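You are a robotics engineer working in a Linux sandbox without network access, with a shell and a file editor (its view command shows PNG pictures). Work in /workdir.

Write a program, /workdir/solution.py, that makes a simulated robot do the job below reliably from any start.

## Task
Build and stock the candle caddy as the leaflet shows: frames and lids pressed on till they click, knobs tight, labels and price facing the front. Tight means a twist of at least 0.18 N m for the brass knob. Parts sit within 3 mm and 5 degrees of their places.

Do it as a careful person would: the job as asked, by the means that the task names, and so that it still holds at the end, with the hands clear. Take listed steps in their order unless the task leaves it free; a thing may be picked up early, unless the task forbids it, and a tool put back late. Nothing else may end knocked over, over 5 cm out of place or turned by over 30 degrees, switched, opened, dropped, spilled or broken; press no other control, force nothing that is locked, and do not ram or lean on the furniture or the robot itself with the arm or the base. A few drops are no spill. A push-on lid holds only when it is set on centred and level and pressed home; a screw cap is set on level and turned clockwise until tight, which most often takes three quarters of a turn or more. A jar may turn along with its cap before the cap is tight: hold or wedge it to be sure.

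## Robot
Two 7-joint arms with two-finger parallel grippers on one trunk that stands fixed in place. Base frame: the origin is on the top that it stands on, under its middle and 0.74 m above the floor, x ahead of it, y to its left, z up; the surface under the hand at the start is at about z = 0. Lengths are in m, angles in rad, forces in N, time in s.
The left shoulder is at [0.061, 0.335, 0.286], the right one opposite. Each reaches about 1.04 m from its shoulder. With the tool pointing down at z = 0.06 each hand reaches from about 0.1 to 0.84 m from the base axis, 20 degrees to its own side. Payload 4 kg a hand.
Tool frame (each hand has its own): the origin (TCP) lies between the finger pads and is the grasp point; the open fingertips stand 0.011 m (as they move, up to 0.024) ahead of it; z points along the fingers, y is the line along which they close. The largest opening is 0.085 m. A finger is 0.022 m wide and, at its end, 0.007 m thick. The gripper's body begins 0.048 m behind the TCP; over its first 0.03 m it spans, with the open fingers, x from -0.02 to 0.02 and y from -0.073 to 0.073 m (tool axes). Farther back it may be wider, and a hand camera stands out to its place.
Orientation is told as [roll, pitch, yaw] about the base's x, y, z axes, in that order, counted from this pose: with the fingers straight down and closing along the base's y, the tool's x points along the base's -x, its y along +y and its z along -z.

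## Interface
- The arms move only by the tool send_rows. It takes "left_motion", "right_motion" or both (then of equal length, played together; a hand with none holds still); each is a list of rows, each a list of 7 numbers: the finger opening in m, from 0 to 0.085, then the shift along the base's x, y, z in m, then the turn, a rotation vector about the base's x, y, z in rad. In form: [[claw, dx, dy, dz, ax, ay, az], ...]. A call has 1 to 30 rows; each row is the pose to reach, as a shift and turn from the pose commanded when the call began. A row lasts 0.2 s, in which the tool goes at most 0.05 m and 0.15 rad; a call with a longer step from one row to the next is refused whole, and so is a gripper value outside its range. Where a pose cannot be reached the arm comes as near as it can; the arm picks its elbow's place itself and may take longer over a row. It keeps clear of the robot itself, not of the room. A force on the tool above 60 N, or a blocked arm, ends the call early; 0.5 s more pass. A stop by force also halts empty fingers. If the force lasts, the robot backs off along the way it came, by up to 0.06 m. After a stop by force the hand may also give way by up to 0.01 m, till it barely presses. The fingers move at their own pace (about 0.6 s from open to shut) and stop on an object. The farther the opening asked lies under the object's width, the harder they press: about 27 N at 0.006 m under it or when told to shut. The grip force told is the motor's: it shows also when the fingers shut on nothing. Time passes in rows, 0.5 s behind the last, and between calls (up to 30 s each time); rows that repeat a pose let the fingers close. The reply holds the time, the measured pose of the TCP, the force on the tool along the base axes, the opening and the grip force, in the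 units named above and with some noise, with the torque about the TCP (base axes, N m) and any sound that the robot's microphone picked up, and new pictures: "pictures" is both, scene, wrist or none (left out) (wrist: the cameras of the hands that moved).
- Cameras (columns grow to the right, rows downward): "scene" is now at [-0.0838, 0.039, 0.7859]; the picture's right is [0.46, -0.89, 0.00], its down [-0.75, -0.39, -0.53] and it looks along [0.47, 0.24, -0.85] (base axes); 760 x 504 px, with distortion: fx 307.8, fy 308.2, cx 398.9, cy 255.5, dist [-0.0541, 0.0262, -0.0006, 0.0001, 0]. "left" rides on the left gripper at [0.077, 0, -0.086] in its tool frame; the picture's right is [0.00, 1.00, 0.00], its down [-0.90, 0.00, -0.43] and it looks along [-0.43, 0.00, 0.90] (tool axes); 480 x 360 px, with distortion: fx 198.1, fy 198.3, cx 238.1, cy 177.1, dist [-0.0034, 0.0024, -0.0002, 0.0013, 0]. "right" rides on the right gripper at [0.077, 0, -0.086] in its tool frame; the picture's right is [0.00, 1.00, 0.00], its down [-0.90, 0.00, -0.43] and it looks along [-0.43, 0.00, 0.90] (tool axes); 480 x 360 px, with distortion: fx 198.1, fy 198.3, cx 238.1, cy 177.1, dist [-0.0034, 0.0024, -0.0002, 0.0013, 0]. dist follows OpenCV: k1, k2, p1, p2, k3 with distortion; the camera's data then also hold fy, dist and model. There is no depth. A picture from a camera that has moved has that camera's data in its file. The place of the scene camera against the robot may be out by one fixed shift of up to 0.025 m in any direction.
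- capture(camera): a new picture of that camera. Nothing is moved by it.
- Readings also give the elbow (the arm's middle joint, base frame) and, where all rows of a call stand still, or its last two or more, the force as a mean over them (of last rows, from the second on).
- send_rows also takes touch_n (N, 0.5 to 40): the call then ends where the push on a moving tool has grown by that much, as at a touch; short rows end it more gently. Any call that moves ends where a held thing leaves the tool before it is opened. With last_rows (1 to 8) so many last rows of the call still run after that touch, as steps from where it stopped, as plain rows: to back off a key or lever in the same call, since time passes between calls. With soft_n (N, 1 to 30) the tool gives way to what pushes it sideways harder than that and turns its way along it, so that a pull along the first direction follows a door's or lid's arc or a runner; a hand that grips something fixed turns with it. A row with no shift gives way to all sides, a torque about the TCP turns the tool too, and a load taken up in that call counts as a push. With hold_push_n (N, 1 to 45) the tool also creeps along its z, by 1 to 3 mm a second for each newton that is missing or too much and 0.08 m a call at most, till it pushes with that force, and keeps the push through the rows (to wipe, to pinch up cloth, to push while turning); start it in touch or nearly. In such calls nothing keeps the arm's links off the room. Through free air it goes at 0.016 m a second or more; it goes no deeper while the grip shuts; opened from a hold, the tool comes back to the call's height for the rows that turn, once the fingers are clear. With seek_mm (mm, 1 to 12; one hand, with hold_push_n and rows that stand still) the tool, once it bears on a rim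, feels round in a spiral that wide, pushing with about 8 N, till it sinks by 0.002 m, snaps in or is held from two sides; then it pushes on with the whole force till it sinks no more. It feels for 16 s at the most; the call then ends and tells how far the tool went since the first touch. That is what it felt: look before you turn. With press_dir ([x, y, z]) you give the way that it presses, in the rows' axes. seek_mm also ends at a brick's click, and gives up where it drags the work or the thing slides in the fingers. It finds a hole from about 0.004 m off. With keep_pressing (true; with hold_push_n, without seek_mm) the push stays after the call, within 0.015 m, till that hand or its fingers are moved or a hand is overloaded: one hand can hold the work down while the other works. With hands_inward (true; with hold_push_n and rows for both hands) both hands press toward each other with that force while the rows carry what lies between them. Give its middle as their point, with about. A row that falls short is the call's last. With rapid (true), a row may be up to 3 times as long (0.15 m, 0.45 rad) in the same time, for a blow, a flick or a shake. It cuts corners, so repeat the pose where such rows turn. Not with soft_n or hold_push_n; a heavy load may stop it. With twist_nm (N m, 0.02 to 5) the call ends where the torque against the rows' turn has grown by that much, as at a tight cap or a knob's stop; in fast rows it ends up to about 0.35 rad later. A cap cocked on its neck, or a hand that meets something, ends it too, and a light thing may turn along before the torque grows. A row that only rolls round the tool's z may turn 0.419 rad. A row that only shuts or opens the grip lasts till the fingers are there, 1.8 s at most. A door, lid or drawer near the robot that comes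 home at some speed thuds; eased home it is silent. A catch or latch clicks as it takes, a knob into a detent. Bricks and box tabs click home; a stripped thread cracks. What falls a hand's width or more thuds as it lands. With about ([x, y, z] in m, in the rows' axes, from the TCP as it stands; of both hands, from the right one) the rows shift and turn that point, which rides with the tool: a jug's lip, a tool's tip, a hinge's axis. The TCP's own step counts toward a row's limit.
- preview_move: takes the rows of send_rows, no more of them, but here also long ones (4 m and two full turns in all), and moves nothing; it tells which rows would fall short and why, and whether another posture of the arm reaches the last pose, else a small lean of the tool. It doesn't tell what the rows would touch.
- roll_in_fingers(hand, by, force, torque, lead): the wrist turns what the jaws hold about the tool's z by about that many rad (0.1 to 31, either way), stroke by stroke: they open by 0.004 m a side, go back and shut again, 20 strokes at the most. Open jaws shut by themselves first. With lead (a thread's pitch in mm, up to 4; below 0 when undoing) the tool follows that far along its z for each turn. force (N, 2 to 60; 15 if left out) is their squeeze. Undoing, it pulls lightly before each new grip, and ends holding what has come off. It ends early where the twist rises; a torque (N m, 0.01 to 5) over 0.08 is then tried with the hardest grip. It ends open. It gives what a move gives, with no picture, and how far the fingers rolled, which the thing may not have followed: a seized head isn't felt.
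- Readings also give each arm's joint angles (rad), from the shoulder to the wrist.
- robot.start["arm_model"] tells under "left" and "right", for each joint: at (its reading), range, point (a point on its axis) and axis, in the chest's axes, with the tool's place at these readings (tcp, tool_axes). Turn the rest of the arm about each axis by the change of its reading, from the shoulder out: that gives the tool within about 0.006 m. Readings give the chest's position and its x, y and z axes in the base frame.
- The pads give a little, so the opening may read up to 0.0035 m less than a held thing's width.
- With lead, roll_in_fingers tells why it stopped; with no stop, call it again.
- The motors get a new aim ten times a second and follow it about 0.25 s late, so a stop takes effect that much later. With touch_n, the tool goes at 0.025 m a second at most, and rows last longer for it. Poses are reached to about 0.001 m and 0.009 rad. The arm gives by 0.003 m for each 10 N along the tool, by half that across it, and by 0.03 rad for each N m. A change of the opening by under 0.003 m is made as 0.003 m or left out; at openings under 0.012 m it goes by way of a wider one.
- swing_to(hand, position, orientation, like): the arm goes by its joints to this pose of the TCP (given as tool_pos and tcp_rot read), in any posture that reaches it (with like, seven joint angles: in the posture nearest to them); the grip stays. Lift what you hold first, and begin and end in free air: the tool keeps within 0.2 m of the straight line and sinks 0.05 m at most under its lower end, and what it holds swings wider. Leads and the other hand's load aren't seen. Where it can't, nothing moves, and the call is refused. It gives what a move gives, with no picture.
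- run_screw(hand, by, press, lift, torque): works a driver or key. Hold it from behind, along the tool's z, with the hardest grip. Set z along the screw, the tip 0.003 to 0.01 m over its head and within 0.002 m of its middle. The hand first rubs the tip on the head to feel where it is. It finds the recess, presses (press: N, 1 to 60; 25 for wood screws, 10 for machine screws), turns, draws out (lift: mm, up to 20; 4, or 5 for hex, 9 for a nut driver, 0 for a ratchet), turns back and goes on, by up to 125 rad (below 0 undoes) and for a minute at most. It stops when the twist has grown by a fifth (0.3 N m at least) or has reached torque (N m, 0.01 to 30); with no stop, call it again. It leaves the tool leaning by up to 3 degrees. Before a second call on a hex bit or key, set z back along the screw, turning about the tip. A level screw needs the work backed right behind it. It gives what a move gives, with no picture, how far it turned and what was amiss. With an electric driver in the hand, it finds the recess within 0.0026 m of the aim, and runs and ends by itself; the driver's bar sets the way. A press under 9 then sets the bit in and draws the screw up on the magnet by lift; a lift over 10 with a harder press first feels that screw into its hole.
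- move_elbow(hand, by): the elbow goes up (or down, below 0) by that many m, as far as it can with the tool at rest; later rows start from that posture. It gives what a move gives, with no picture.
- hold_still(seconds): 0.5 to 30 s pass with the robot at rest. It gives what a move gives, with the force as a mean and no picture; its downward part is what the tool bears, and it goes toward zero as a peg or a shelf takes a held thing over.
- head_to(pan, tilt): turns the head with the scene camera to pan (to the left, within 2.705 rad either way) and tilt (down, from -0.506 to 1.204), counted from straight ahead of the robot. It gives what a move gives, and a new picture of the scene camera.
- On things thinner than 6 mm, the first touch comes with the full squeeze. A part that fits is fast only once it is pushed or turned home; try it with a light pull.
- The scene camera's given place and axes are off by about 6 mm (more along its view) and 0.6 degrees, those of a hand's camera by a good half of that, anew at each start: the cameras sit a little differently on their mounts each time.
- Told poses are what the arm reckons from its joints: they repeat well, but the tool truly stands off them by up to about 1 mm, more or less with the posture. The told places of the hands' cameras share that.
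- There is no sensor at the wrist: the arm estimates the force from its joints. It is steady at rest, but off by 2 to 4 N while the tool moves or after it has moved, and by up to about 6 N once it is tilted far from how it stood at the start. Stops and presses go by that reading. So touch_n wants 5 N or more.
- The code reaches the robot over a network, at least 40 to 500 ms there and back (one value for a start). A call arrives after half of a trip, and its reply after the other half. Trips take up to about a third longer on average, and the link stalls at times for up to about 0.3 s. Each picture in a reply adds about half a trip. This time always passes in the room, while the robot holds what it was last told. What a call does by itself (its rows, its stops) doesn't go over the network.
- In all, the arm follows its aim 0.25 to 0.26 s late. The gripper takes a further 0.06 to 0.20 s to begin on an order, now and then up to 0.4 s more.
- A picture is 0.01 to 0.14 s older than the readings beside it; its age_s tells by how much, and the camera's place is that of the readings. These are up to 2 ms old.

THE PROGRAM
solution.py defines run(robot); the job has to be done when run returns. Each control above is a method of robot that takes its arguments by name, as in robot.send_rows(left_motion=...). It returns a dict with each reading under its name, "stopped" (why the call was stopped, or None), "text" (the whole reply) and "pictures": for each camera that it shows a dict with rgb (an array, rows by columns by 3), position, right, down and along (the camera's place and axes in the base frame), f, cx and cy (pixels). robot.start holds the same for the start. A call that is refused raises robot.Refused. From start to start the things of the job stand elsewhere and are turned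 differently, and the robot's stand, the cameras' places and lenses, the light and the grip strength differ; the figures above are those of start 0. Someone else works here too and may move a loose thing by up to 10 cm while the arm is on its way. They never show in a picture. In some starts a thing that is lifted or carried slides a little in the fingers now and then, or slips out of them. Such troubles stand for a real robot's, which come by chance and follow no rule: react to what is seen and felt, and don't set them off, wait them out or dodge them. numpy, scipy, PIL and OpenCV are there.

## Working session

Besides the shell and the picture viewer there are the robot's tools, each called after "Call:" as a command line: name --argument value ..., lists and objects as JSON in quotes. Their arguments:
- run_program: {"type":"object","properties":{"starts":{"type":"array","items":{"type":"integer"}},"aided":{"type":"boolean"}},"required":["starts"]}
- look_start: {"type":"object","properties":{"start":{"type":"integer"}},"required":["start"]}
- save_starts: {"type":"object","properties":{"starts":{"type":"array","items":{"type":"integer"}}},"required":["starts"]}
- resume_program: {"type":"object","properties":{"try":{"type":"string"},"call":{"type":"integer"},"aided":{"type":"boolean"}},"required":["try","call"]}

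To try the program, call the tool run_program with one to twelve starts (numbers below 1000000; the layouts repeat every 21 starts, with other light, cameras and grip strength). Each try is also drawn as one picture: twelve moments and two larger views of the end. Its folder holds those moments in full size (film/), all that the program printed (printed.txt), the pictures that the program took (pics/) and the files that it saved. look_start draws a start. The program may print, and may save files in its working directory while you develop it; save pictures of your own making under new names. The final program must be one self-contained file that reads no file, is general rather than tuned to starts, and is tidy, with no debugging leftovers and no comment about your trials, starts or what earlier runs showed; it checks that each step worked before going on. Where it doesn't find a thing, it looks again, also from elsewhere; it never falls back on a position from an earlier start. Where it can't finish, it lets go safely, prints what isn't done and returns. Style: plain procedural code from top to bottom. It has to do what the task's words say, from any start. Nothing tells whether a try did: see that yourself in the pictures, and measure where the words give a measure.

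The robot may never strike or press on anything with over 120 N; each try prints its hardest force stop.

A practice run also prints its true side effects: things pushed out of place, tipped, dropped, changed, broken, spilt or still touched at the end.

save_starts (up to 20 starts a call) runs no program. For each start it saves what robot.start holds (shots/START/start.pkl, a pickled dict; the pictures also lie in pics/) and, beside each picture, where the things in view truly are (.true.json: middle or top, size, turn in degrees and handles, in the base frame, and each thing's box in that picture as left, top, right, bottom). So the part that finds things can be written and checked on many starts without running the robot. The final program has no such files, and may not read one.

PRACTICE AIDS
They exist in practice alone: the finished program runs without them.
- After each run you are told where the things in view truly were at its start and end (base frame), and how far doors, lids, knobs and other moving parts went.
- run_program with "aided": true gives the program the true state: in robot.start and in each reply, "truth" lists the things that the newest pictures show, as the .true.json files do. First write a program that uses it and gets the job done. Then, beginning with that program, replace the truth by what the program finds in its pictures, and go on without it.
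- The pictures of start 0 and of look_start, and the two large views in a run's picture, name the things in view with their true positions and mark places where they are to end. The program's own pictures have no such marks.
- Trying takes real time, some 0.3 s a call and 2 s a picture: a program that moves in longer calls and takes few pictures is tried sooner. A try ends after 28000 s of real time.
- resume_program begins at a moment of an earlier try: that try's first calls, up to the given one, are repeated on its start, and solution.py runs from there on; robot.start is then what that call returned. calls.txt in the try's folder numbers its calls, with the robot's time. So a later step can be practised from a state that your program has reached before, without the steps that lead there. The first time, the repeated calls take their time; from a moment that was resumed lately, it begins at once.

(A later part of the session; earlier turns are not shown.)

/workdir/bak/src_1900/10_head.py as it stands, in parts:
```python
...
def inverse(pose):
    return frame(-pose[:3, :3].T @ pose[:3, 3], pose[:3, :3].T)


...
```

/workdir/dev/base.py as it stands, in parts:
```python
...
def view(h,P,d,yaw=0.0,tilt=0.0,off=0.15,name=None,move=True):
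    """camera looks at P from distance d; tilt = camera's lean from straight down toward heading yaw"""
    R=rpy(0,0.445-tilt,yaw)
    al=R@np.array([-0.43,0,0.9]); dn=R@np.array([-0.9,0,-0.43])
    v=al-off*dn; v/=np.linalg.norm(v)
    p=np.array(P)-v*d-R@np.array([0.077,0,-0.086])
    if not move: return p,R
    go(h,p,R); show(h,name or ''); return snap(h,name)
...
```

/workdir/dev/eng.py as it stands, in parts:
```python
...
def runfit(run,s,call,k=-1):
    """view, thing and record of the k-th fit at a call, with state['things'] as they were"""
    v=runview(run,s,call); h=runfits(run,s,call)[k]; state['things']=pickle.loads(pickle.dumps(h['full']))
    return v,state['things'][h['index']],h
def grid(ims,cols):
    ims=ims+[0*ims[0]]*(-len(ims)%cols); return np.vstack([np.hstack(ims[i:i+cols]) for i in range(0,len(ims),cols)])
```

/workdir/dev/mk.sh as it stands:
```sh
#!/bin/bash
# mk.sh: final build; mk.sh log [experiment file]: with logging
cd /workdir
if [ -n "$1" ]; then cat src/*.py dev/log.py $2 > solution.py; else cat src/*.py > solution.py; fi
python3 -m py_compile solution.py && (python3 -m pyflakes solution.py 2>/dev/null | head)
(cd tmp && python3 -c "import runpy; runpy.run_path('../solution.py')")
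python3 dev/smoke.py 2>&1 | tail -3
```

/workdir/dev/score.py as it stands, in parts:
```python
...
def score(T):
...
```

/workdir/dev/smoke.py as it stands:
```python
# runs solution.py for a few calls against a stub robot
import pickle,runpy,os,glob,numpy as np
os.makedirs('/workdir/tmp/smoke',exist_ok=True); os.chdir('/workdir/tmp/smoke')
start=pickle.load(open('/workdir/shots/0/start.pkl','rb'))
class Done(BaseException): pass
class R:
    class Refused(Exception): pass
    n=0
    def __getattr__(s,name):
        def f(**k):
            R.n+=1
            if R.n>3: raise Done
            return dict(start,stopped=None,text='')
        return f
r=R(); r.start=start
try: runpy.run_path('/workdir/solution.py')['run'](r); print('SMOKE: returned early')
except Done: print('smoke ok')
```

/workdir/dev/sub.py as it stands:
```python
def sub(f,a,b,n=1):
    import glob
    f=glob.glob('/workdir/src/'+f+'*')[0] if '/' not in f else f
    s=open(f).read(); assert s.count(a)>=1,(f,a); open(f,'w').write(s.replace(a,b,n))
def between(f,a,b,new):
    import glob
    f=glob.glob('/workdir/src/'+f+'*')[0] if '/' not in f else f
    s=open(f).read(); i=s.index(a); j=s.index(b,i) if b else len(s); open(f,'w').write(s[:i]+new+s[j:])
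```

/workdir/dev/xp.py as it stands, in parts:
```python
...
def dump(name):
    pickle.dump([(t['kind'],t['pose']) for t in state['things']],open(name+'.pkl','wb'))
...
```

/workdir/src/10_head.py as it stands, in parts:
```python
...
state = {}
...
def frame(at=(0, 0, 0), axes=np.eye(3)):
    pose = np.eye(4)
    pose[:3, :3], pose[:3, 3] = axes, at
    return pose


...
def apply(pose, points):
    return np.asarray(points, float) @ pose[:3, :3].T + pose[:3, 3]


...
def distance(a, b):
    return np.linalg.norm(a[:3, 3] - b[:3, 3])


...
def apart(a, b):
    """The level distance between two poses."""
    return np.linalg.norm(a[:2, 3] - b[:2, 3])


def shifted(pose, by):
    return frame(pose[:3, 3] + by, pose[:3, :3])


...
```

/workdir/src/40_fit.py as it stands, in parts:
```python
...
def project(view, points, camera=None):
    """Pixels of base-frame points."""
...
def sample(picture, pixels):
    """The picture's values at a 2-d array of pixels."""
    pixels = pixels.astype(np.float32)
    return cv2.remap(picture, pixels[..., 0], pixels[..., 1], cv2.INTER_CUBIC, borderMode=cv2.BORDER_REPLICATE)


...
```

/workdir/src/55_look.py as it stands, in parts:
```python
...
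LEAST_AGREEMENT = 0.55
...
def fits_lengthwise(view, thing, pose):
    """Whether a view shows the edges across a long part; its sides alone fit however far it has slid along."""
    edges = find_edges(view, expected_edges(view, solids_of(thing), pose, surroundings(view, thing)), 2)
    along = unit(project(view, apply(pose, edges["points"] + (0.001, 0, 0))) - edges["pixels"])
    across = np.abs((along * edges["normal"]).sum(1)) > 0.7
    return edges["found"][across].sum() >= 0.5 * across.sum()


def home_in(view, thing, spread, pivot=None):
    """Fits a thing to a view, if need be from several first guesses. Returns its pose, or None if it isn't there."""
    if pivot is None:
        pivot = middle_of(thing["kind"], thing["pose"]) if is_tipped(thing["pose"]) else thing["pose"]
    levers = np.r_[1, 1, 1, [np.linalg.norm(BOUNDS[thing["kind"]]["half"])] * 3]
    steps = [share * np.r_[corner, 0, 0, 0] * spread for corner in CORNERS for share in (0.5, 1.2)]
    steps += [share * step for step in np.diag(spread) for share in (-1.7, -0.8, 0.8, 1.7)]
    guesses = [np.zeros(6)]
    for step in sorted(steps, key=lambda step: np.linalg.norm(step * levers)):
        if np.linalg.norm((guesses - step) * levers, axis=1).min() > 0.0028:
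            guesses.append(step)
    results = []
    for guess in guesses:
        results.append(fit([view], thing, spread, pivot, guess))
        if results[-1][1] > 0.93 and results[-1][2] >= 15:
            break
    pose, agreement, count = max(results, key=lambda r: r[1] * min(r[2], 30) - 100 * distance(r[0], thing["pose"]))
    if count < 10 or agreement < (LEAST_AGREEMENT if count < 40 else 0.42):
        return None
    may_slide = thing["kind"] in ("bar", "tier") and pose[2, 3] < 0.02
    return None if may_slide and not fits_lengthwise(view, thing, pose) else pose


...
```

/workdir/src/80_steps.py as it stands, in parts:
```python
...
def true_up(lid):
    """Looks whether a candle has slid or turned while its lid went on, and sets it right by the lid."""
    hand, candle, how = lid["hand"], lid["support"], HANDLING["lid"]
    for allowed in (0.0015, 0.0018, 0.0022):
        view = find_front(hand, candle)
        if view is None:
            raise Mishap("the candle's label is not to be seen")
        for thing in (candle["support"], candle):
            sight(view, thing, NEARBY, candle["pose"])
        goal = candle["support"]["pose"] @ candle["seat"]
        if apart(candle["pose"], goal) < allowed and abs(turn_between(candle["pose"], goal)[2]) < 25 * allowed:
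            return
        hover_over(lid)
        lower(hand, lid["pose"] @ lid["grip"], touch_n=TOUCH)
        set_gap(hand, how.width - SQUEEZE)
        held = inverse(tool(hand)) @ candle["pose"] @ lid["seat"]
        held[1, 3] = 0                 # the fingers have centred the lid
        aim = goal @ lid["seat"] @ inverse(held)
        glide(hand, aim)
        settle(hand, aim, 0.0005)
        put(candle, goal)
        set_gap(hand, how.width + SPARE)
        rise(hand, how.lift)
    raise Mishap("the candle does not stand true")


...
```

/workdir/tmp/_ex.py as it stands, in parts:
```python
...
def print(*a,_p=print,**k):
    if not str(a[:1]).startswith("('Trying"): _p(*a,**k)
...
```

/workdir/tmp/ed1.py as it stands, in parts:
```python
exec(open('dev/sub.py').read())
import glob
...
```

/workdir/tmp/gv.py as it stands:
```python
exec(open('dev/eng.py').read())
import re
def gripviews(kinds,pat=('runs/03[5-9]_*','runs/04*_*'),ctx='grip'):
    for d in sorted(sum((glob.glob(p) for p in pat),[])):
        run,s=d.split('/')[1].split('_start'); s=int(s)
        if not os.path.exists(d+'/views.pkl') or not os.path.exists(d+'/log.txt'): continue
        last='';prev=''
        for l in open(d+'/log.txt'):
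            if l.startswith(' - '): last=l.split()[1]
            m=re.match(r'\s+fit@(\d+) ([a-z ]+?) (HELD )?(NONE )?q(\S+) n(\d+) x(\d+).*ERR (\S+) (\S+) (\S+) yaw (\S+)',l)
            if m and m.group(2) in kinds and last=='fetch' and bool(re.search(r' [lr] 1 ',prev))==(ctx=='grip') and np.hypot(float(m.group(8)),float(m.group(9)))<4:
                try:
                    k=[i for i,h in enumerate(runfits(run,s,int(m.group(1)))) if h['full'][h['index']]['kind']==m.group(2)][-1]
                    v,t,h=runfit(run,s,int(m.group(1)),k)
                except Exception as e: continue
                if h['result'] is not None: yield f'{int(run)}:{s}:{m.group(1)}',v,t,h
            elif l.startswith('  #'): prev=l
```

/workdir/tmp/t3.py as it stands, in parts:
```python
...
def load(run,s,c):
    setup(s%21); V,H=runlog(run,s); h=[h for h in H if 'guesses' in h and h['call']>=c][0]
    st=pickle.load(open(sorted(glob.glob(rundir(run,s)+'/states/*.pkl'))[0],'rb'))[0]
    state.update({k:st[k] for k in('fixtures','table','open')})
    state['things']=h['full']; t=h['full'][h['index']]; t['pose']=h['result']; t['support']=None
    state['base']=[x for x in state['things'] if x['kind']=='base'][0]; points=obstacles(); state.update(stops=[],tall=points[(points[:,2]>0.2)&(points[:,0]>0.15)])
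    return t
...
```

View /workdir/tmp/tg.png

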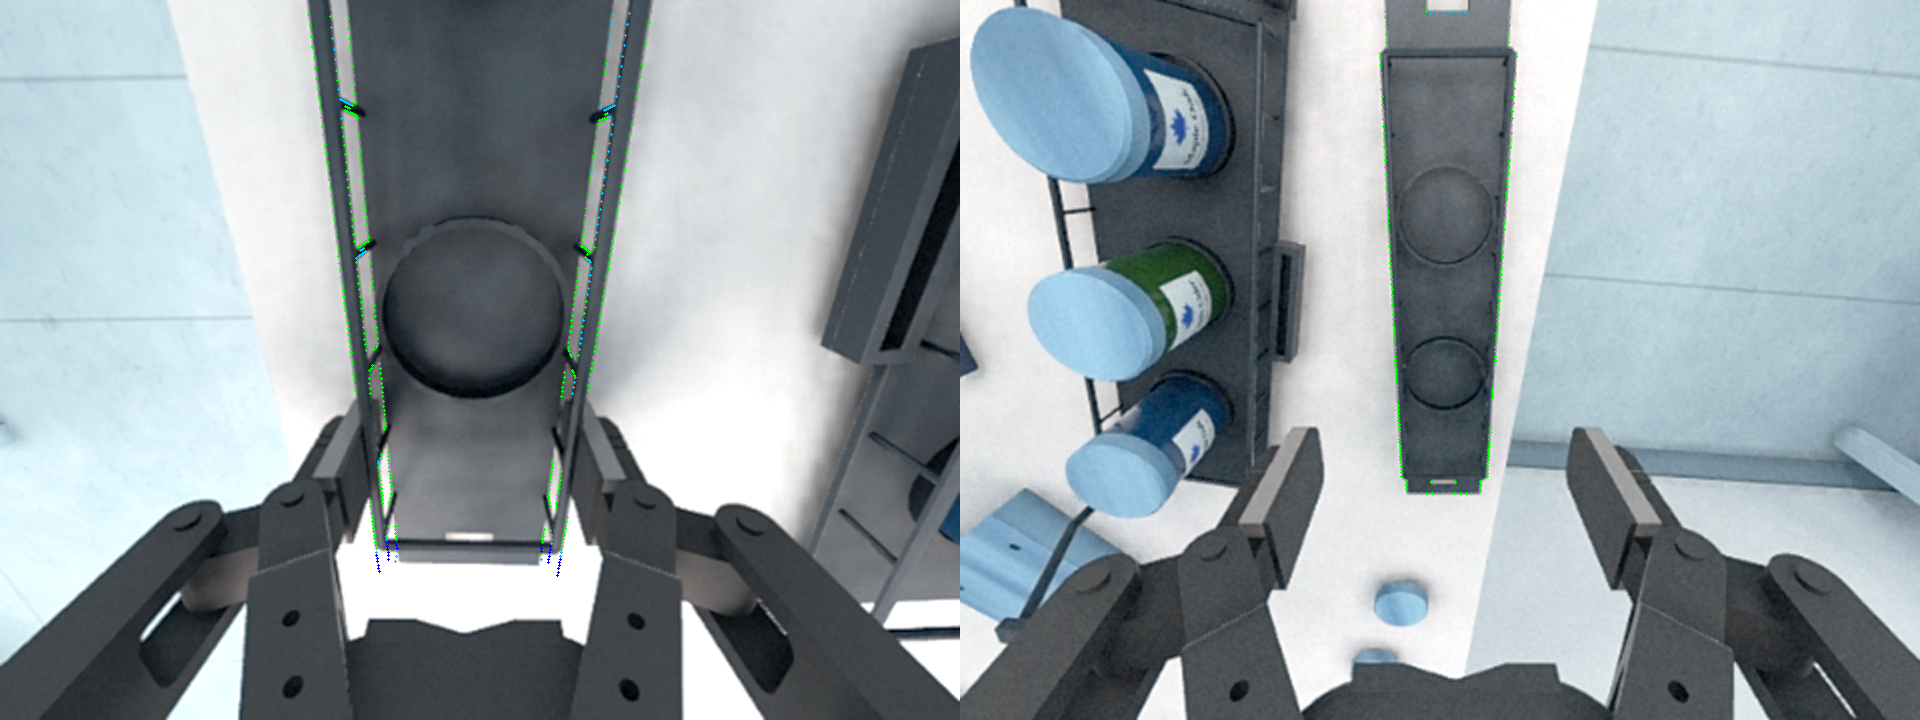

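```bash
cd /workdir && sed -n 1,183p src/40_fit.py | awk 'NR<=60 || NR>=100'; sed -n 114,140p dev/eng.py
```

```text
# ---------------------------------------------------------------- fitting shapes to pictures

CORNERS = np.array([(x, y, z) for x in (-1, 1) for y in (-1, 1) for z in (-1, 1)], float)
SWELL = -0.1                           # pixels by which dark things seem larger


def project(view, points, camera=None):
    """Pixels of base-frame points."""
    q = apply(inverse(view["camera"] if camera is None else camera), points)
    depth = np.maximum(q[..., 2], 1e-3)
    x, y = np.clip(q[..., 0] / depth, -2, 2), np.clip(q[..., 1] / depth, -2, 2)
    k1, k2, p1, p2, k3 = view["dist"]
    r2 = x * x + y * y
    gain = 1 + r2 * (k1 + r2 * (k2 + r2 * k3))
    lens = view["lens"]
    return np.stack([lens[0, 0] * (x * gain + 2 * p1 * x * y + p2 * (r2 + 2 * x * x)) + lens[0, 2],
                     lens[1, 1] * (y * gain + p1 * (r2 + 2 * y * y) + 2 * p2 * x * y) + lens[1, 2]], -1)


def rays_of(view, pixels):
    flat = cv2.undistortPoints(pixels.reshape(-1, 1, 2).astype(float), view["lens"], view["dist"])[:, 0]
    return unit(np.column_stack([flat, np.ones(len(flat))]) @ view["camera"][:3, :3].T)


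def in_picture(view, pixels, margin):
    rows, columns = view["rgb"].shape[:2]
    return np.all((pixels > margin) & (pixels < np.array([columns, rows]) - 1 - margin), -1)


def sample(picture, pixels):
    """The picture's values at a 2-d array of pixels."""
    pixels = pixels.astype(np.float32)
    return cv2.remap(picture, pixels[..., 0], pixels[..., 1], cv2.INTER_CUBIC, borderMode=cv2.BORDER_REPLICATE)


def round_span(origin, rays, radius):
    a = rays[:, 0] ** 2 + rays[:, 1] ** 2
    b = rays[:, :2] @ origin[:2]
    square = b * b - a * (origin[:2] @ origin[:2] - radius ** 2)
    root = np.sqrt(np.where(square > 0, square, np.nan))
    return (-b - root) / a, (-b + root) / a


def cast(view, scene, pixels):
    """Paint and distance of the first solid behind each pixel. A scene is a list of (solids, pose)."""
    flat = pixels.reshape(-1, 2)
    rays, eye = rays_of(view, flat), view["camera"][:3, 3]
    paint, depth = np.zeros(len(flat), int), np.full(len(flat), np.inf)
    for solids, pose in scene:
        poses = pose @ np.array([solid["pose"] for solid in solids])
        halves = np.array([solid["half"] for solid in solids])
        outlines = project(view, np.einsum("sij,skj->ski", poses[:, :3, :3], halves[:, None] * CORNERS)
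                           + poses[:, None, :3, 3])
        for solid, place, low, high in zip(solids, poses, outlines.min(1) - 4, outlines.max(1) + 4):
            some = np.flatnonzero((flat[:, 0] > low[0]) & (flat[:, 0] < high[0])
                                  & (flat[:, 1] > low[1]) & (flat[:, 1] < high[1]))
            if len(some) == 0:
                continue
            angles = np.linspace(0, 2 * PI, int(max(10, 2 * PI * radius / spacing)), endpoint=False)
            x, y = np.cos(angles), np.sin(angles)
            for end in (-1, 1):
                points.append(np.column_stack([x * radius / half[0], y * radius / half[0], np.full(len(x), end)]))
                directions.append(np.column_stack([-y, x, np.zeros(len(x))]))
        for side in (-1, 1):
            angle = np.arctan2(eye[1], eye[0]) + side * np.arccos(min(1, half[0] / np.hypot(*eye[:2])))
            line((np.cos(angle), np.sin(angle), 0), 2)
    else:
        for axis in range(3):
            for corner in CORNERS[CORNERS[:, axis] > 0]:
                line(corner, axis)
    steps = sum(map(len, points))
    if solid["round"] and half[0] < min(2.5 * pixel, half[2]):
        line((0, 0, 0), 2)
    points = np.vstack(points)
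    return points, np.vstack(directions), np.where(np.arange(len(points)) < steps, 0.0, half[0])


def expected_edges(view, solids, pose, others):
    """The places where a part should show a clear step of colour, or a thin wire, in a view."""
    eye, focal = view["camera"][:3, 3], view["lens"][0, 0]
    parts = []
    for solid in solids:
        shares, directions, wire = edges_of(solid, apply(inverse(pose @ solid["pose"]), eye), focal)
        parts.append((apply(solid["pose"], shares * solid["half"]), directions @ solid["pose"][:3, :3].T, wire,
                      np.full(len(wire), solid["paint"])))
    points, directions, wire, own = (np.concatenate(column) for column in zip(*parts))
    world = apply(pose, points)
    pixels = project(view, world)
    along = project(view, apply(pose, points + 1e-4 * directions)) - pixels
    away = np.linalg.norm(world - eye, axis=1)
    scene = [(solids, pose)] + others
    keep = np.flatnonzero(in_picture(view, pixels, 5) & (np.linalg.norm(along, axis=1) * away > 2e-5 * focal))
    if len(keep):
        keep = keep[cast(view, scene, pixels[keep])[1] > away[keep] - 0.0005 - 4 * wire[keep]]
    if len(keep) == 0:
        return None
    normal = unit(along[keep])[:, ::-1] * (1, -1)
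    width = np.linalg.norm(project(view, world[keep] + wire[keep, None] * unit(
        np.cross(directions[keep] @ pose[:3, :3].T, world[keep] - eye))) - pixels[keep], axis=1)
    steps = np.array([-3.0, -2.0, -1.0, -0.1, 0.1, 1.0, 2.0, 3.0])
    offsets = steps + np.sign(steps) * 1.15 * width[:, None]
    paint = cast(view, scene, pixels[keep, None] + offsets[..., None] * normal[:, None])[0]
    before, after = paint[:, 0], np.where(width > 0, own[keep], paint[:, -1])
    contrast = COLOURS[after] - COLOURS[before]
    clean = (paint[:, :4] == paint[:, :1]).all(1) & (paint[:, 4:] == paint[:, -1:]).all(1)
    clean &= np.where(width > 0, paint[:, 0] == paint[:, -1], True) & (paint != PAINT_INDEX["unknown"]).all(1)
    light = np.minimum(COLOURS[before].sum(1), COLOURS[after].sum(1)) > 1.3
    contrast -= light[:, None] * contrast.mean(1, keepdims=True)       # shade is as dark as these: go by hue
    clean &= np.linalg.norm(contrast, axis=1) > np.where(light, 0.15, 0.3)
    if not clean.any():
        return None
    keep = keep[clean]
    return {"points": points[keep], "pixels": pixels[keep], "normal": normal[clean], "width": width[clean],
            "contrast": contrast[clean]}


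def find_edges(view, edges, reach):
    """Searches across each expected edge; adds where the picture has it and whether it was there."""
    offsets = np.arange(-reach - 4, reach + 4.1, 0.5)
    normal = edges["normal"]
    across = edges["pixels"][:, None] + offsets[None, :, None] * normal[:, None]
    along = (normal[:, ::-1] * (1, -1))[:, None]
    colours = sum(sample(view["rgb"], across + side * along) for side in (-0.8, 0, 0.8)) / 3
    profile = np.einsum("nkc,nc->nk", colours, edges["contrast"]) / (edges["contrast"] ** 2).sum(1)[:, None]
    step = 7 * gaussian_filter1d(profile, 1.6, axis=1, order=1, mode="nearest")
    ridge = -22 * gaussian_filter1d(profile, 2.6, axis=1, order=2, mode="nearest")
    response = np.where(edges["width"][:, None] > 0, ridge, step)
    peaks = (response >= np.roll(response, 1, 1)) & (response > np.roll(response, -1, 1)) & (np.abs(offsets) <= reach)
    merit = np.where(peaks, np.minimum(response, 0.7) * (1 - 0.5 * (offsets / reach) ** 2), 0)
    best, rows = np.clip(merit.argmax(1), 1, len(offsets) - 2), np.arange(len(normal))
    left, middle, right = (response[rows, best + k] for k in (-1, 0, 1))
    found = (merit.max(1) > 0) & (middle > 0.18)
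    offset = offsets[best] + 0.25 * (left - right) / np.minimum(left - 2 * middle + right, -1e-6)
    offset = np.where(found, offset, 0)
    return dict(edges, found=found, target=edges["pixels"] + offset[:, None] * normal,
                swell=np.where(edges["width"] > 0, 0, np.sign(edges["contrast"].sum(1).round(3))))


def misses(view, edges, pose, swell, camera=None):
    """Pixels by which the found edges lie off the part's; dark things seem larger by swell."""
    pixels = project(view, apply(pose, edges["points"]), camera)
    return ((edges["target"] - pixels) * edges["normal"]).sum(1) - swell * edges["swell"]
def rundir(run,s): return f'/workdir/runs/{int(run):03d}_start{s}'
_cache={}
def runlog(run,s):
    if (run,s) not in _cache: _cache[run,s]=pickle.load(open(rundir(run,s)+'/views.pkl','rb'))
    return _cache[run,s]
def runview(run,s,call):
    """the view taken at a call; sets state['things'] as they were believed then"""
    V,H=runlog(run,s); r=[v for v in V if v['call']==call][0]
    F=sorted((f for f in glob.glob(rundir(run,s)+'/pics/*.png') if not os.path.basename(f).startswith('000')),key=lambda f:int(os.path.basename(f).split('_')[0]))
    v=loadview(F[[x is r for x in V].index(True)])
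    v=whiten(dict(v,rgb=v['raw'],camera=r['camera'],tool=r['tool'],gap=r['gap'],truth=r['truth'],load=r['load'],call=call))
    state['things']=[dict(kind=k,pose=P,support=None) for k,P in r['things']]
    return v
def runfits(run,s,call): return [h for h in runlog(run,s)[1] if h['call']==call]
def fitpic(v,thing,pose,sc=3,box=None):
    e=expected_edges(v,solids_of(thing),pose,surroundings(v,thing)); e=e and find_edges(v,e,2)
    im=overlay(v,[e],sc)
    if box:
        px=project(v,apply(pose,SURFACES[thing['kind']]).mean(0)); x,y=(px*sc).astype(int); im=cv2.copyMakeBorder(im,box*3,box*3,box*3,box*3,0); x=int(np.clip(x,0,480*sc));y=int(np.clip(y,0,360*sc)); im=im[y+box*3-box//2:y+box*3+box//2,x+box*3-box//2:x+box*3+box//2]
    return im
def runfit(run,s,call,k=-1):
    """view, thing and record of the k-th fit at a call, with state['things'] as they were"""
    v=runview(run,s,call); h=runfits(run,s,call)[k]; state['things']=pickle.loads(pickle.dumps(h['full']))
    return v,state['things'][h['index']],h
def grid(ims,cols):
    ims=ims+[0*ims[0]]*(-len(ims)%cols); return np.vstack([np.hstack(ims[i:i+cols]) for i in range(0,len(ims),cols)])
```

```bash
cd /workdir && cat > tmp/tw.py <<'EOF'
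exec(open('tmp/gv.py').read())
import pickle
G=[(name,v,h['result']) for name,v,t,h in gripviews(['tier']) if v['gap']<0.065]
v,t,h=runfit('043',101,282); G.append(('BAD',v,h['result']))
pickle.dump([(n,{k:v[k] for k in('rgb','camera','lens','dist','tool','gap')},P) for n,v,P in G],open('tmp/tiergrips.pkl','wb'))
print(len(G))
ims=[]
for n,v,P in G[::len(G)//15][:15]+G[-1:]:
    xs,ys=np.meshgrid(np.arange(-0.12,0.12,0.0005),np.arange(-0.03,0.03,0.0005))
    im=sample(v['rgb'],project(v,apply(P,np.stack([xs,ys,0*xs+0.004],-1))))
    ims.append(np.uint8(np.clip(im*500,0,255)))
cv2.imwrite('tmp/tw.png',grid(ims,3))
EOF
python3 tmp/tw.py
```

```text
69
```

View /workdir/tmp/tw.png

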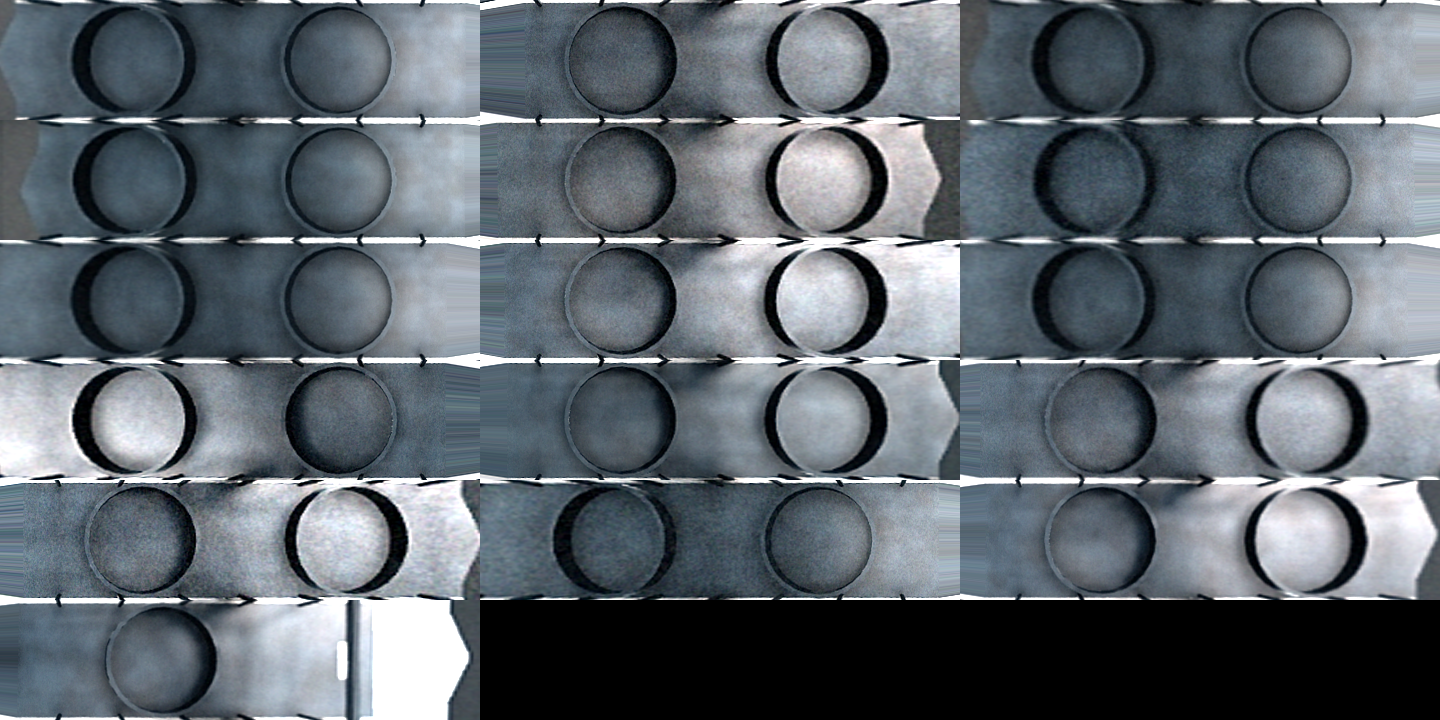

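```bash
cd /workdir && cat > tmp/tw2.py <<'EOF'
exec(open('dev/eng.py').read())
import pickle
G=pickle.load(open('tmp/tiergrips.pkl','rb'))
def ratio(view,pose,x0,z=0.0055):
    side=-np.sign(apply(inverse(pose),view['camera'][:3,3])[0])
    pts=[[(side*x,y,z) for y in(-0.004,0,0.004)] for x in (x0,x0-0.012)]
    wall,floor=sample(view['rgb'],project(view,apply(pose,pts))).mean((1,2))
    return wall/floor
for x0 in (0.0745,0.0755,0.0765,0.0775,0.0215,0.0225,0.0235):
    r=np.array([ratio(v,P,x0) for n,v,P in G[:-1]])
    s=np.array([[ratio(v,P@frame((d,0,0)),x0) for d in(-0.09,-0.06,-0.03,0.03,0.06,0.09)] for n,v,P in G[:-1]])
    print(x0,np.round(np.percentile(r,[0,50,90,100]),2),'shifted',np.round(np.percentile(s,[0,5,20,50]),2),'BAD',round(ratio(*G[-1][1:],x0),2))
print([np.round(apply(inverse(P),v['camera'][:3,3]),3).tolist() for n,v,P in G if abs(abs(apply(inverse(P),v['camera'][:3,3])[0])-0.077)>0.006])
EOF
python3 tmp/tw2.py
```

```text
0.0745 [-0.04  0.06  0.17  0.57] shifted [0.27 0.83 0.95 1.01] BAD 2.9
0.0755 [-0.01  0.04  0.14  0.43] shifted [0.28 0.81 0.94 1.01] BAD 2.81
0.0765 [0.01 0.04 0.16 0.25] shifted [0.28 0.74 0.91 1.01] BAD 1.87
0.0775 [0.   0.04 0.16 0.23] shifted [0.27 0.65 0.87 1.01] BAD 1.12
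0.0215 [-0.01  0.22  0.44  0.67] shifted [0.16 0.58 0.91 1.02] BAD 1.09
0.0225 [-0.02  0.07  0.24  0.39] shifted [0.19 0.78 0.93 1.04] BAD 1.06
0.0235 [0.01 0.04 0.24 0.32] shifted [0.28 0.78 0.93 1.05] BAD 1.02
[[-0.069, -0.001, 0.104], [-0.068, -0.001, 0.104], [0.069, 0.0, 0.104]]
```

```bash
cd /workdir && cp -r src bak/src_0700 && cat > tmp/e1.py <<'EOF'
exec(open('dev/sub.py').read())
sub('55','''    """Whether a view shows the edges across a long part; its sides alone fit however far it has slid along."""
''','''    """Whether a view shows the edges across a long part; its sides alone fit however far it has slid along."""
    if thing["kind"] == "tier" and distance(view["tool"], pose) < 0.04:        # its balusters are all alike
        side = np.sign(apply(inverse(pose), view["camera"][:3, 3])[0])
        points = [[(-side * x, y, 0.0055) for y in (-0.004, 0, 0.004)] for x in (0.023, 0.011)]
        wall_of_well, floor = sample(view["rgb"], project(view, apply(pose, points))).mean((1, 2))
        return wall_of_well < 0.55 * floor
''')
sub('55','''    if count < 10 or agreement < (LEAST_AGREEMENT if count < 40 else 0.42):
''','''    lenient = count >= 40 and not (state["load"] and state["load"]["thing"] is thing)
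    if count < 10 or agreement < (0.42 if lenient else LEAST_AGREEMENT):
''')
EOF
python3 tmp/e1.py && cat > tmp/tw3.py <<'EOF'
exec(open('dev/eng.py').read())
import pickle
G=pickle.load(open('tmp/tiergrips.pkl','rb'))
T={'kind':'tier'}
print([n for n,v,P in G if not fits_lengthwise(v,T,P)], max(distance(v['tool'],P) for n,v,P in G))
for d in (-0.09,-0.06,-0.03,-0.015,-0.008,0.008,0.015,0.03,0.06,0.09):
    print(d,sum(fits_lengthwise(dict(v,tool=P@frame((d,0,0))),T,P@frame((d*np.sign(apply(inverse(P),v['camera'][:3,3])[0]),0,0))) for n,v,P in G[:-1] if 1) if abs(d)<0.02 else sum(fits_lengthwise(dict(v,tool=Q),T,Q) for n,v,P in G[:-1] for Q in [P@frame((d*np.sign(apply(inverse(P),v['camera'][:3,3])[0]),0,0))]))
EOF
python3 tmp/tw3.py
```

```text
['BAD'] 0.025615023529945047
-0.09 5
-0.06 1
-0.03 0
-0.015 0
-0.008 0
0.008 0
0.015 0
0.03 0
0.06 0
0.09 0
```

```bash
cd /workdir && cat > tmp/st.py <<'EOF'
import sys; sys.path.insert(0,'dev')
from score import *
import collections
E=collections.defaultdict(list)
for d in sorted(glob.glob('runs/03[6-9]_*')+glob.glob('runs/04[03]_*')):
    try:
        if 'END' not in open(d+'/log.txt').read(): continue
        V,_=pickle.load(open(d+'/views.pkl','rb')); T=max((v['truth'] for v in V[-3:][::-1]),key=len); S=score(T)
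    except Exception as e: continue
    if max(np.linalg.norm(e) for n,e,dy,t in S)>6: continue
    by=[t for n in ('brown','green','tier','bar','sign','knob','frame') for t in T if n in t['name']]
    ti=[e for n,e,_,_ in S if n=='tier'][0]
    for (n,e,dy,t),tt in zip(S,by):
        up=n in('brown','green') and tt['centre'][2]>0.1
        E[('upper' if up else 'lower' if n in('brown','green') else n)].append((np.linalg.norm(e[:2]),abs(dy),e[0],e[1]))
        if up: E['upper-tier'].append((np.linalg.norm((e-ti)[:2]),abs(dy),*(e-ti)[:2]))
for k,v in E.items():
    v=np.array(v); print(k,len(v),np.round(np.percentile(v[:,0],[50,90,97,100]),1),'yaw',np.round(np.percentile(v[:,1],[50,97,100]),1),'mean',v[:,2:].mean(0).round(2),'sd',v[:,2:].std(0).round(2))
EOF
python3 tmp/st.py
```

```text
lower 108 [1.  1.8 2.2 2.4] yaw [0.4 1.9 2.2] mean [-0.25 -0.14] sd [0.79 0.78]
upper 72 [1.3 2.2 2.7 4.3] yaw [0.5 2.1 3.3] mean [0.   0.16] sd [1.24 0.94]
upper-tier 72 [1.1 1.8 2.1 2.7] yaw [0.5 2.1 3.3] mean [-0.04  0.51] sd [0.84 0.8 ]
tier 36 [1.  1.7 2.  2.5] yaw [0.3 0.7 0.8] mean [ 0.04 -0.35] sd [0.89 0.66]
bar 36 [1.1 1.7 1.9 1.9] yaw [0.2 0.7 0.7] mean [0.11 0.14] sd [0.68 0.86]
sign 36 [0.7 1.3 1.9 2.1] yaw [  0.4 170.4 179.8] mean [-0.17 -0.19] sd [0.7 0.5]
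knob 72 [0.2 0.6 1.  1.7] yaw [0. 0. 0.] mean [0.02 0.02] sd [0.35 0.15]
frame 72 [0.2 0.5 0.6 0.7] yaw [0.3 0.8 0.9] mean [0.   0.03] sd [0.25 0.12]
```

```bash
cd /workdir && cat > tmp/st2.py <<'EOF'
import sys,re; sys.path.insert(0,'dev')
from score import *
rows=[]
for d in sorted(glob.glob('runs/03[6-9]_*')+glob.glob('runs/04[03]_*')):
    try:
        L=open(d+'/log.txt').read()
        if 'END' not in L: continue
        V,_=pickle.load(open(d+'/views.pkl','rb')); T=max((v['truth'] for v in V[-3:][::-1]),key=len); S=score(T)
    except Exception as e: continue
    if max(np.linalg.norm(e) for n,e,dy,t in S)>6: continue
    by=[t for n in ('brown','green','tier','bar','sign','knob','frame') for t in T if n in t['name']]
    ti=[e for n,e,_,_ in S if n=='tier'][0]
    up=[(n,e) for (n,e,dy,t),tt in zip(S,by) if n in('brown','green') and tt['centre'][2]>0.1]
    if max(np.linalg.norm(e[:2]) for n,e in up)>2.25: print(d[5:],'tier',ti[:2].round(1),[(n,e[:2].round(1).tolist()) for n,e in up])
EOF
python3 tmp/st2.py; grep -n "^== \|true_up" runs/043_start110/log.txt | sed -n 18,30p
```

```text
036_start47 tier [-0.4 -0.9] [('brown', [-1.2, 1.7]), ('green', [-2.2, -1.0])]
039_start76 tier [ 0.7 -0.1] [('brown', [0.5, 1.0]), ('green', [2.2, 0.6])]
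040_start94 tier [ 1.9 -1.6] [('brown', [3.7, -1.0]), ('green', [4.0, -1.5])]
043_start107 tier [-0.  -1.3] [('brown', [0.0, -2.5]), ('green', [1.0, -0.2])]
043_start110 tier [-0.8  0.5] [('brown', [-0.8, 1.8]), ('green', [-2.6, 0.6])]
551: - true_up
558:== install bar call 406 t639 real 799 cpu 33
630:== install knob call 467 t753 real 966 cpu 42
731:== install knob call 563 t1054 real 1478 cpu 44
795:== install sign call 618 t1319 real 1826 cpu 45
```

```bash
cd /workdir && awk '/install tier/{p=1} /install bar/{p=0} p' runs/040_start94/log.txt | grep "^==\|fit@.*\(tier\|candle\)\|true_up\|inspect\|MISHAP" | sed 's/moved \[\([^]]*\)\] \[[^]]*\] at \[[^]]*\]/mv[\1]/' | cut -c1-150 | tail -42; awk '/install tier/{p=1} /install bar/{p=0} p' runs/043_start110/log.txt | grep -A3 "true_up" | sed 's/moved \[\([^]]*\)\] \[[^]]*\] at \[[^]]*\]/mv[\1]/' | cut -c1-150
```

```text
== install tier call 386 t648 real 655 cpu 69
    fit@392 tier q0.99 n212 x1 mv[3.2 1.1 0. ] ERR 0.2 -0.2 0.0 yaw -0.0 tilt 0
    fit@396 tier q0.91 n505 x5 mv[-0.5 -0.2  0. ] ERR -0.6 -0.7 0.0 yaw 0.0 tilt 0
    fit@400 tier HELD q0.93 n460 x6 mv[-0.6  0.1 -0.4] ERR -0.2 -1.6 0.5 yaw 0.4 tilt 0
 - inspect
    fit@406 tier q1.00 n48 x1 mv[ 0.1 -0.4  2.1] ERR -0.2 -1.2 1.7 yaw 0.4 tilt 0
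== install green candle call 406 t684 real 687 cpu 70
    fit@410 green candle q1.00 n77 x1 mv[-0.7  0.4 -0. ] ERR -0.8 -0.4 0.0 yaw -59.0 tilt 0
    fit@413 green candle q0.78 n60 x21 mv[-0.1 -0.2  0. ] ERR -0.7 -0.6 0.0 yaw -3.0 tilt 0
    fit@416 green candle q0.88 n112 x21 mv[ 0. -0. -0.] ERR -0.7 -0.7 0.0 yaw -0.3 tilt 0
    fit@420 green candle q0.76 n149 x5 mv[-0.9  0.3  0. ] ERR -0.5 -0.3 0.0 yaw -0.3 tilt 0
    fit@424 green candle HELD q0.94 n146 x1 mv[ 0.1 -0.3 -0.5] ERR -0.2 -0.8 0.6 yaw 0.1 tilt 0
    fit@424 tier q0.92 n295 x5 mv[0.8 0.3 0. ] ERR -0.4 -0.3 -0.3 yaw 0.4 tilt 0
 - inspect
    fit@431 green candle q0.98 n93 x1 mv[-0.  -0.3  0. ] ERR -0.5 -0.7 -0.3 yaw 0.4 tilt 0
== install brown candle call 431 t722 real 721 cpu 73
    fit@434 brown candle q1.00 n77 x1 mv[ 3.3  0.9 -0. ] ERR -0.7 -1.1 -0.0 yaw -116.0 tilt 0
    fit@439 brown candle q0.97 n75 x1 mv[-0.3 -0.2 -0. ] ERR -0.5 -0.9 -0.0 yaw 68.0 tilt 0
    fit@442 brown candle q0.96 n76 x1 mv[ 0.2  0.3 -0. ] ERR -0.8 -0.8 -0.0 yaw 2.0 tilt 0
    fit@445 brown candle q0.64 n108 x21 mv[-0.3 -0.1 -0. ] ERR -0.5 -1.1 -0.0 yaw 0.3 tilt 0
    fit@451 brown candle q0.68 n142 x5 mv[-1.1  0.8  0. ] ERR -0.8 -1.4 -1.0 yaw 0.3 tilt 0
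    fit@455 brown candle HELD q0.92 n147 x7 mv[ 0.9  0.1 -1. ] ERR -0.8 -0.3 0.4 yaw 0.4 tilt 0
    fit@455 tier q0.92 n188 x5 mv[-0.2  0.1 -0. ] ERR -0.5 -0.5 -0.3 yaw 0.3 tilt 0
 - inspect
    fit@461 brown candle q0.92 n78 x5 mv[-0.   0.1  0. ] ERR -0.3 -0.2 -0.3 yaw 0.3 tilt 0
== install lid call 461 t769 real 761 cpu 76
    fit@476 green candle q0.98 n52 x1 mv[ 0.3 -0.4  0. ] ERR -0.2 -0.6 -0.3 yaw 0.3 tilt 0
 - inspect
 - true_up
    fit@490 green candle q1.00 n80 x1 mv[0.1 1.1 0. ] ERR -0.3 -0.3 -0.3 yaw 0.3 tilt 0
    fit@490 tier q1.00 n167 x1 mv[ 0.3 -0.1  0. ] ERR -0.4 -0.2 -0.3 yaw 0.4 tilt 0
    fit@490 green candle q1.00 n83 x1 mv[-0.2  0.2  0. ] ERR -0.3 -0.3 -0.3 yaw -0.8 tilt 0
== install lid call 490 t812 real 801 cpu 77
    fit@505 brown candle q0.91 n53 x5 mv[-0.4 -0.3  0. ] ERR -0.0 -0.3 -0.3 yaw 0.2 tilt 0
 - inspect
 - true_up
    fit@520 brown candle q0.98 n84 x1 mv[0.8 0.3 0. ] ERR -0.2 -0.5 -0.3 yaw 0.2 tilt 0
    fit@520 tier q0.99 n154 x1 mv[-0.7 -0.2  0. ] ERR -0.4 -0.9 -0.3 yaw 0.3 tilt 0
    fit@520 brown candle q0.98 n82 x1 mv[0.7 0.3 0. ] ERR -0.2 -0.5 -0.3 yaw -1.1 tilt 0
 - true_up
 - find_front
  #377 t597 l 4  p[408.9 164.6 275.5] F[-0. -1. -0.] gap0.0 sw26 q7 -0.26 J0.6,0.3
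    fit@379 green candle q1.00 n83 x1 mv[-0.7 -0.1  0. ] ERR 0.4 0.0 -0.3 yaw -0.2 tilt 0
--
 - true_up
 - find_front
  #404 t638 l 4  p[390.7 262.9 276.4] F[ 1.  0. -1.] gap0.0 sw21 q7 -0.06 J0.4,0.3
    fit@406 brown candle q0.99 n78 x1 mv[0.6 0.3 0. ] ERR 0.4 -0.5 -0.3 yaw -0.2 tilt 0
```

```bash
cd /workdir && cat > tmp/e2.py <<'EOF'
exec(open('dev/sub.py').read())
sub('80','''        goal = candle["support"]["pose"] @ candle["seat"]
        if apart(candle''','''        goal = candle["support"]["pose"] @ candle["seat"]
        if candle["support"]["kind"] == "tier":        # make up for a part of the tier's play on the frames
            play_of_tier = (state["base"]["pose"] @ candle["support"]["seat"] @ candle["seat"] - goal)[:3, 3]
            goal = shifted(goal, np.clip(play_of_tier / 2, -0.001, 0.001) * (1, 1, 0))
        if apart(candle''')
EOF
python3 tmp/e2.py && dev/mk.sh log
```

```text
smoke ok
```

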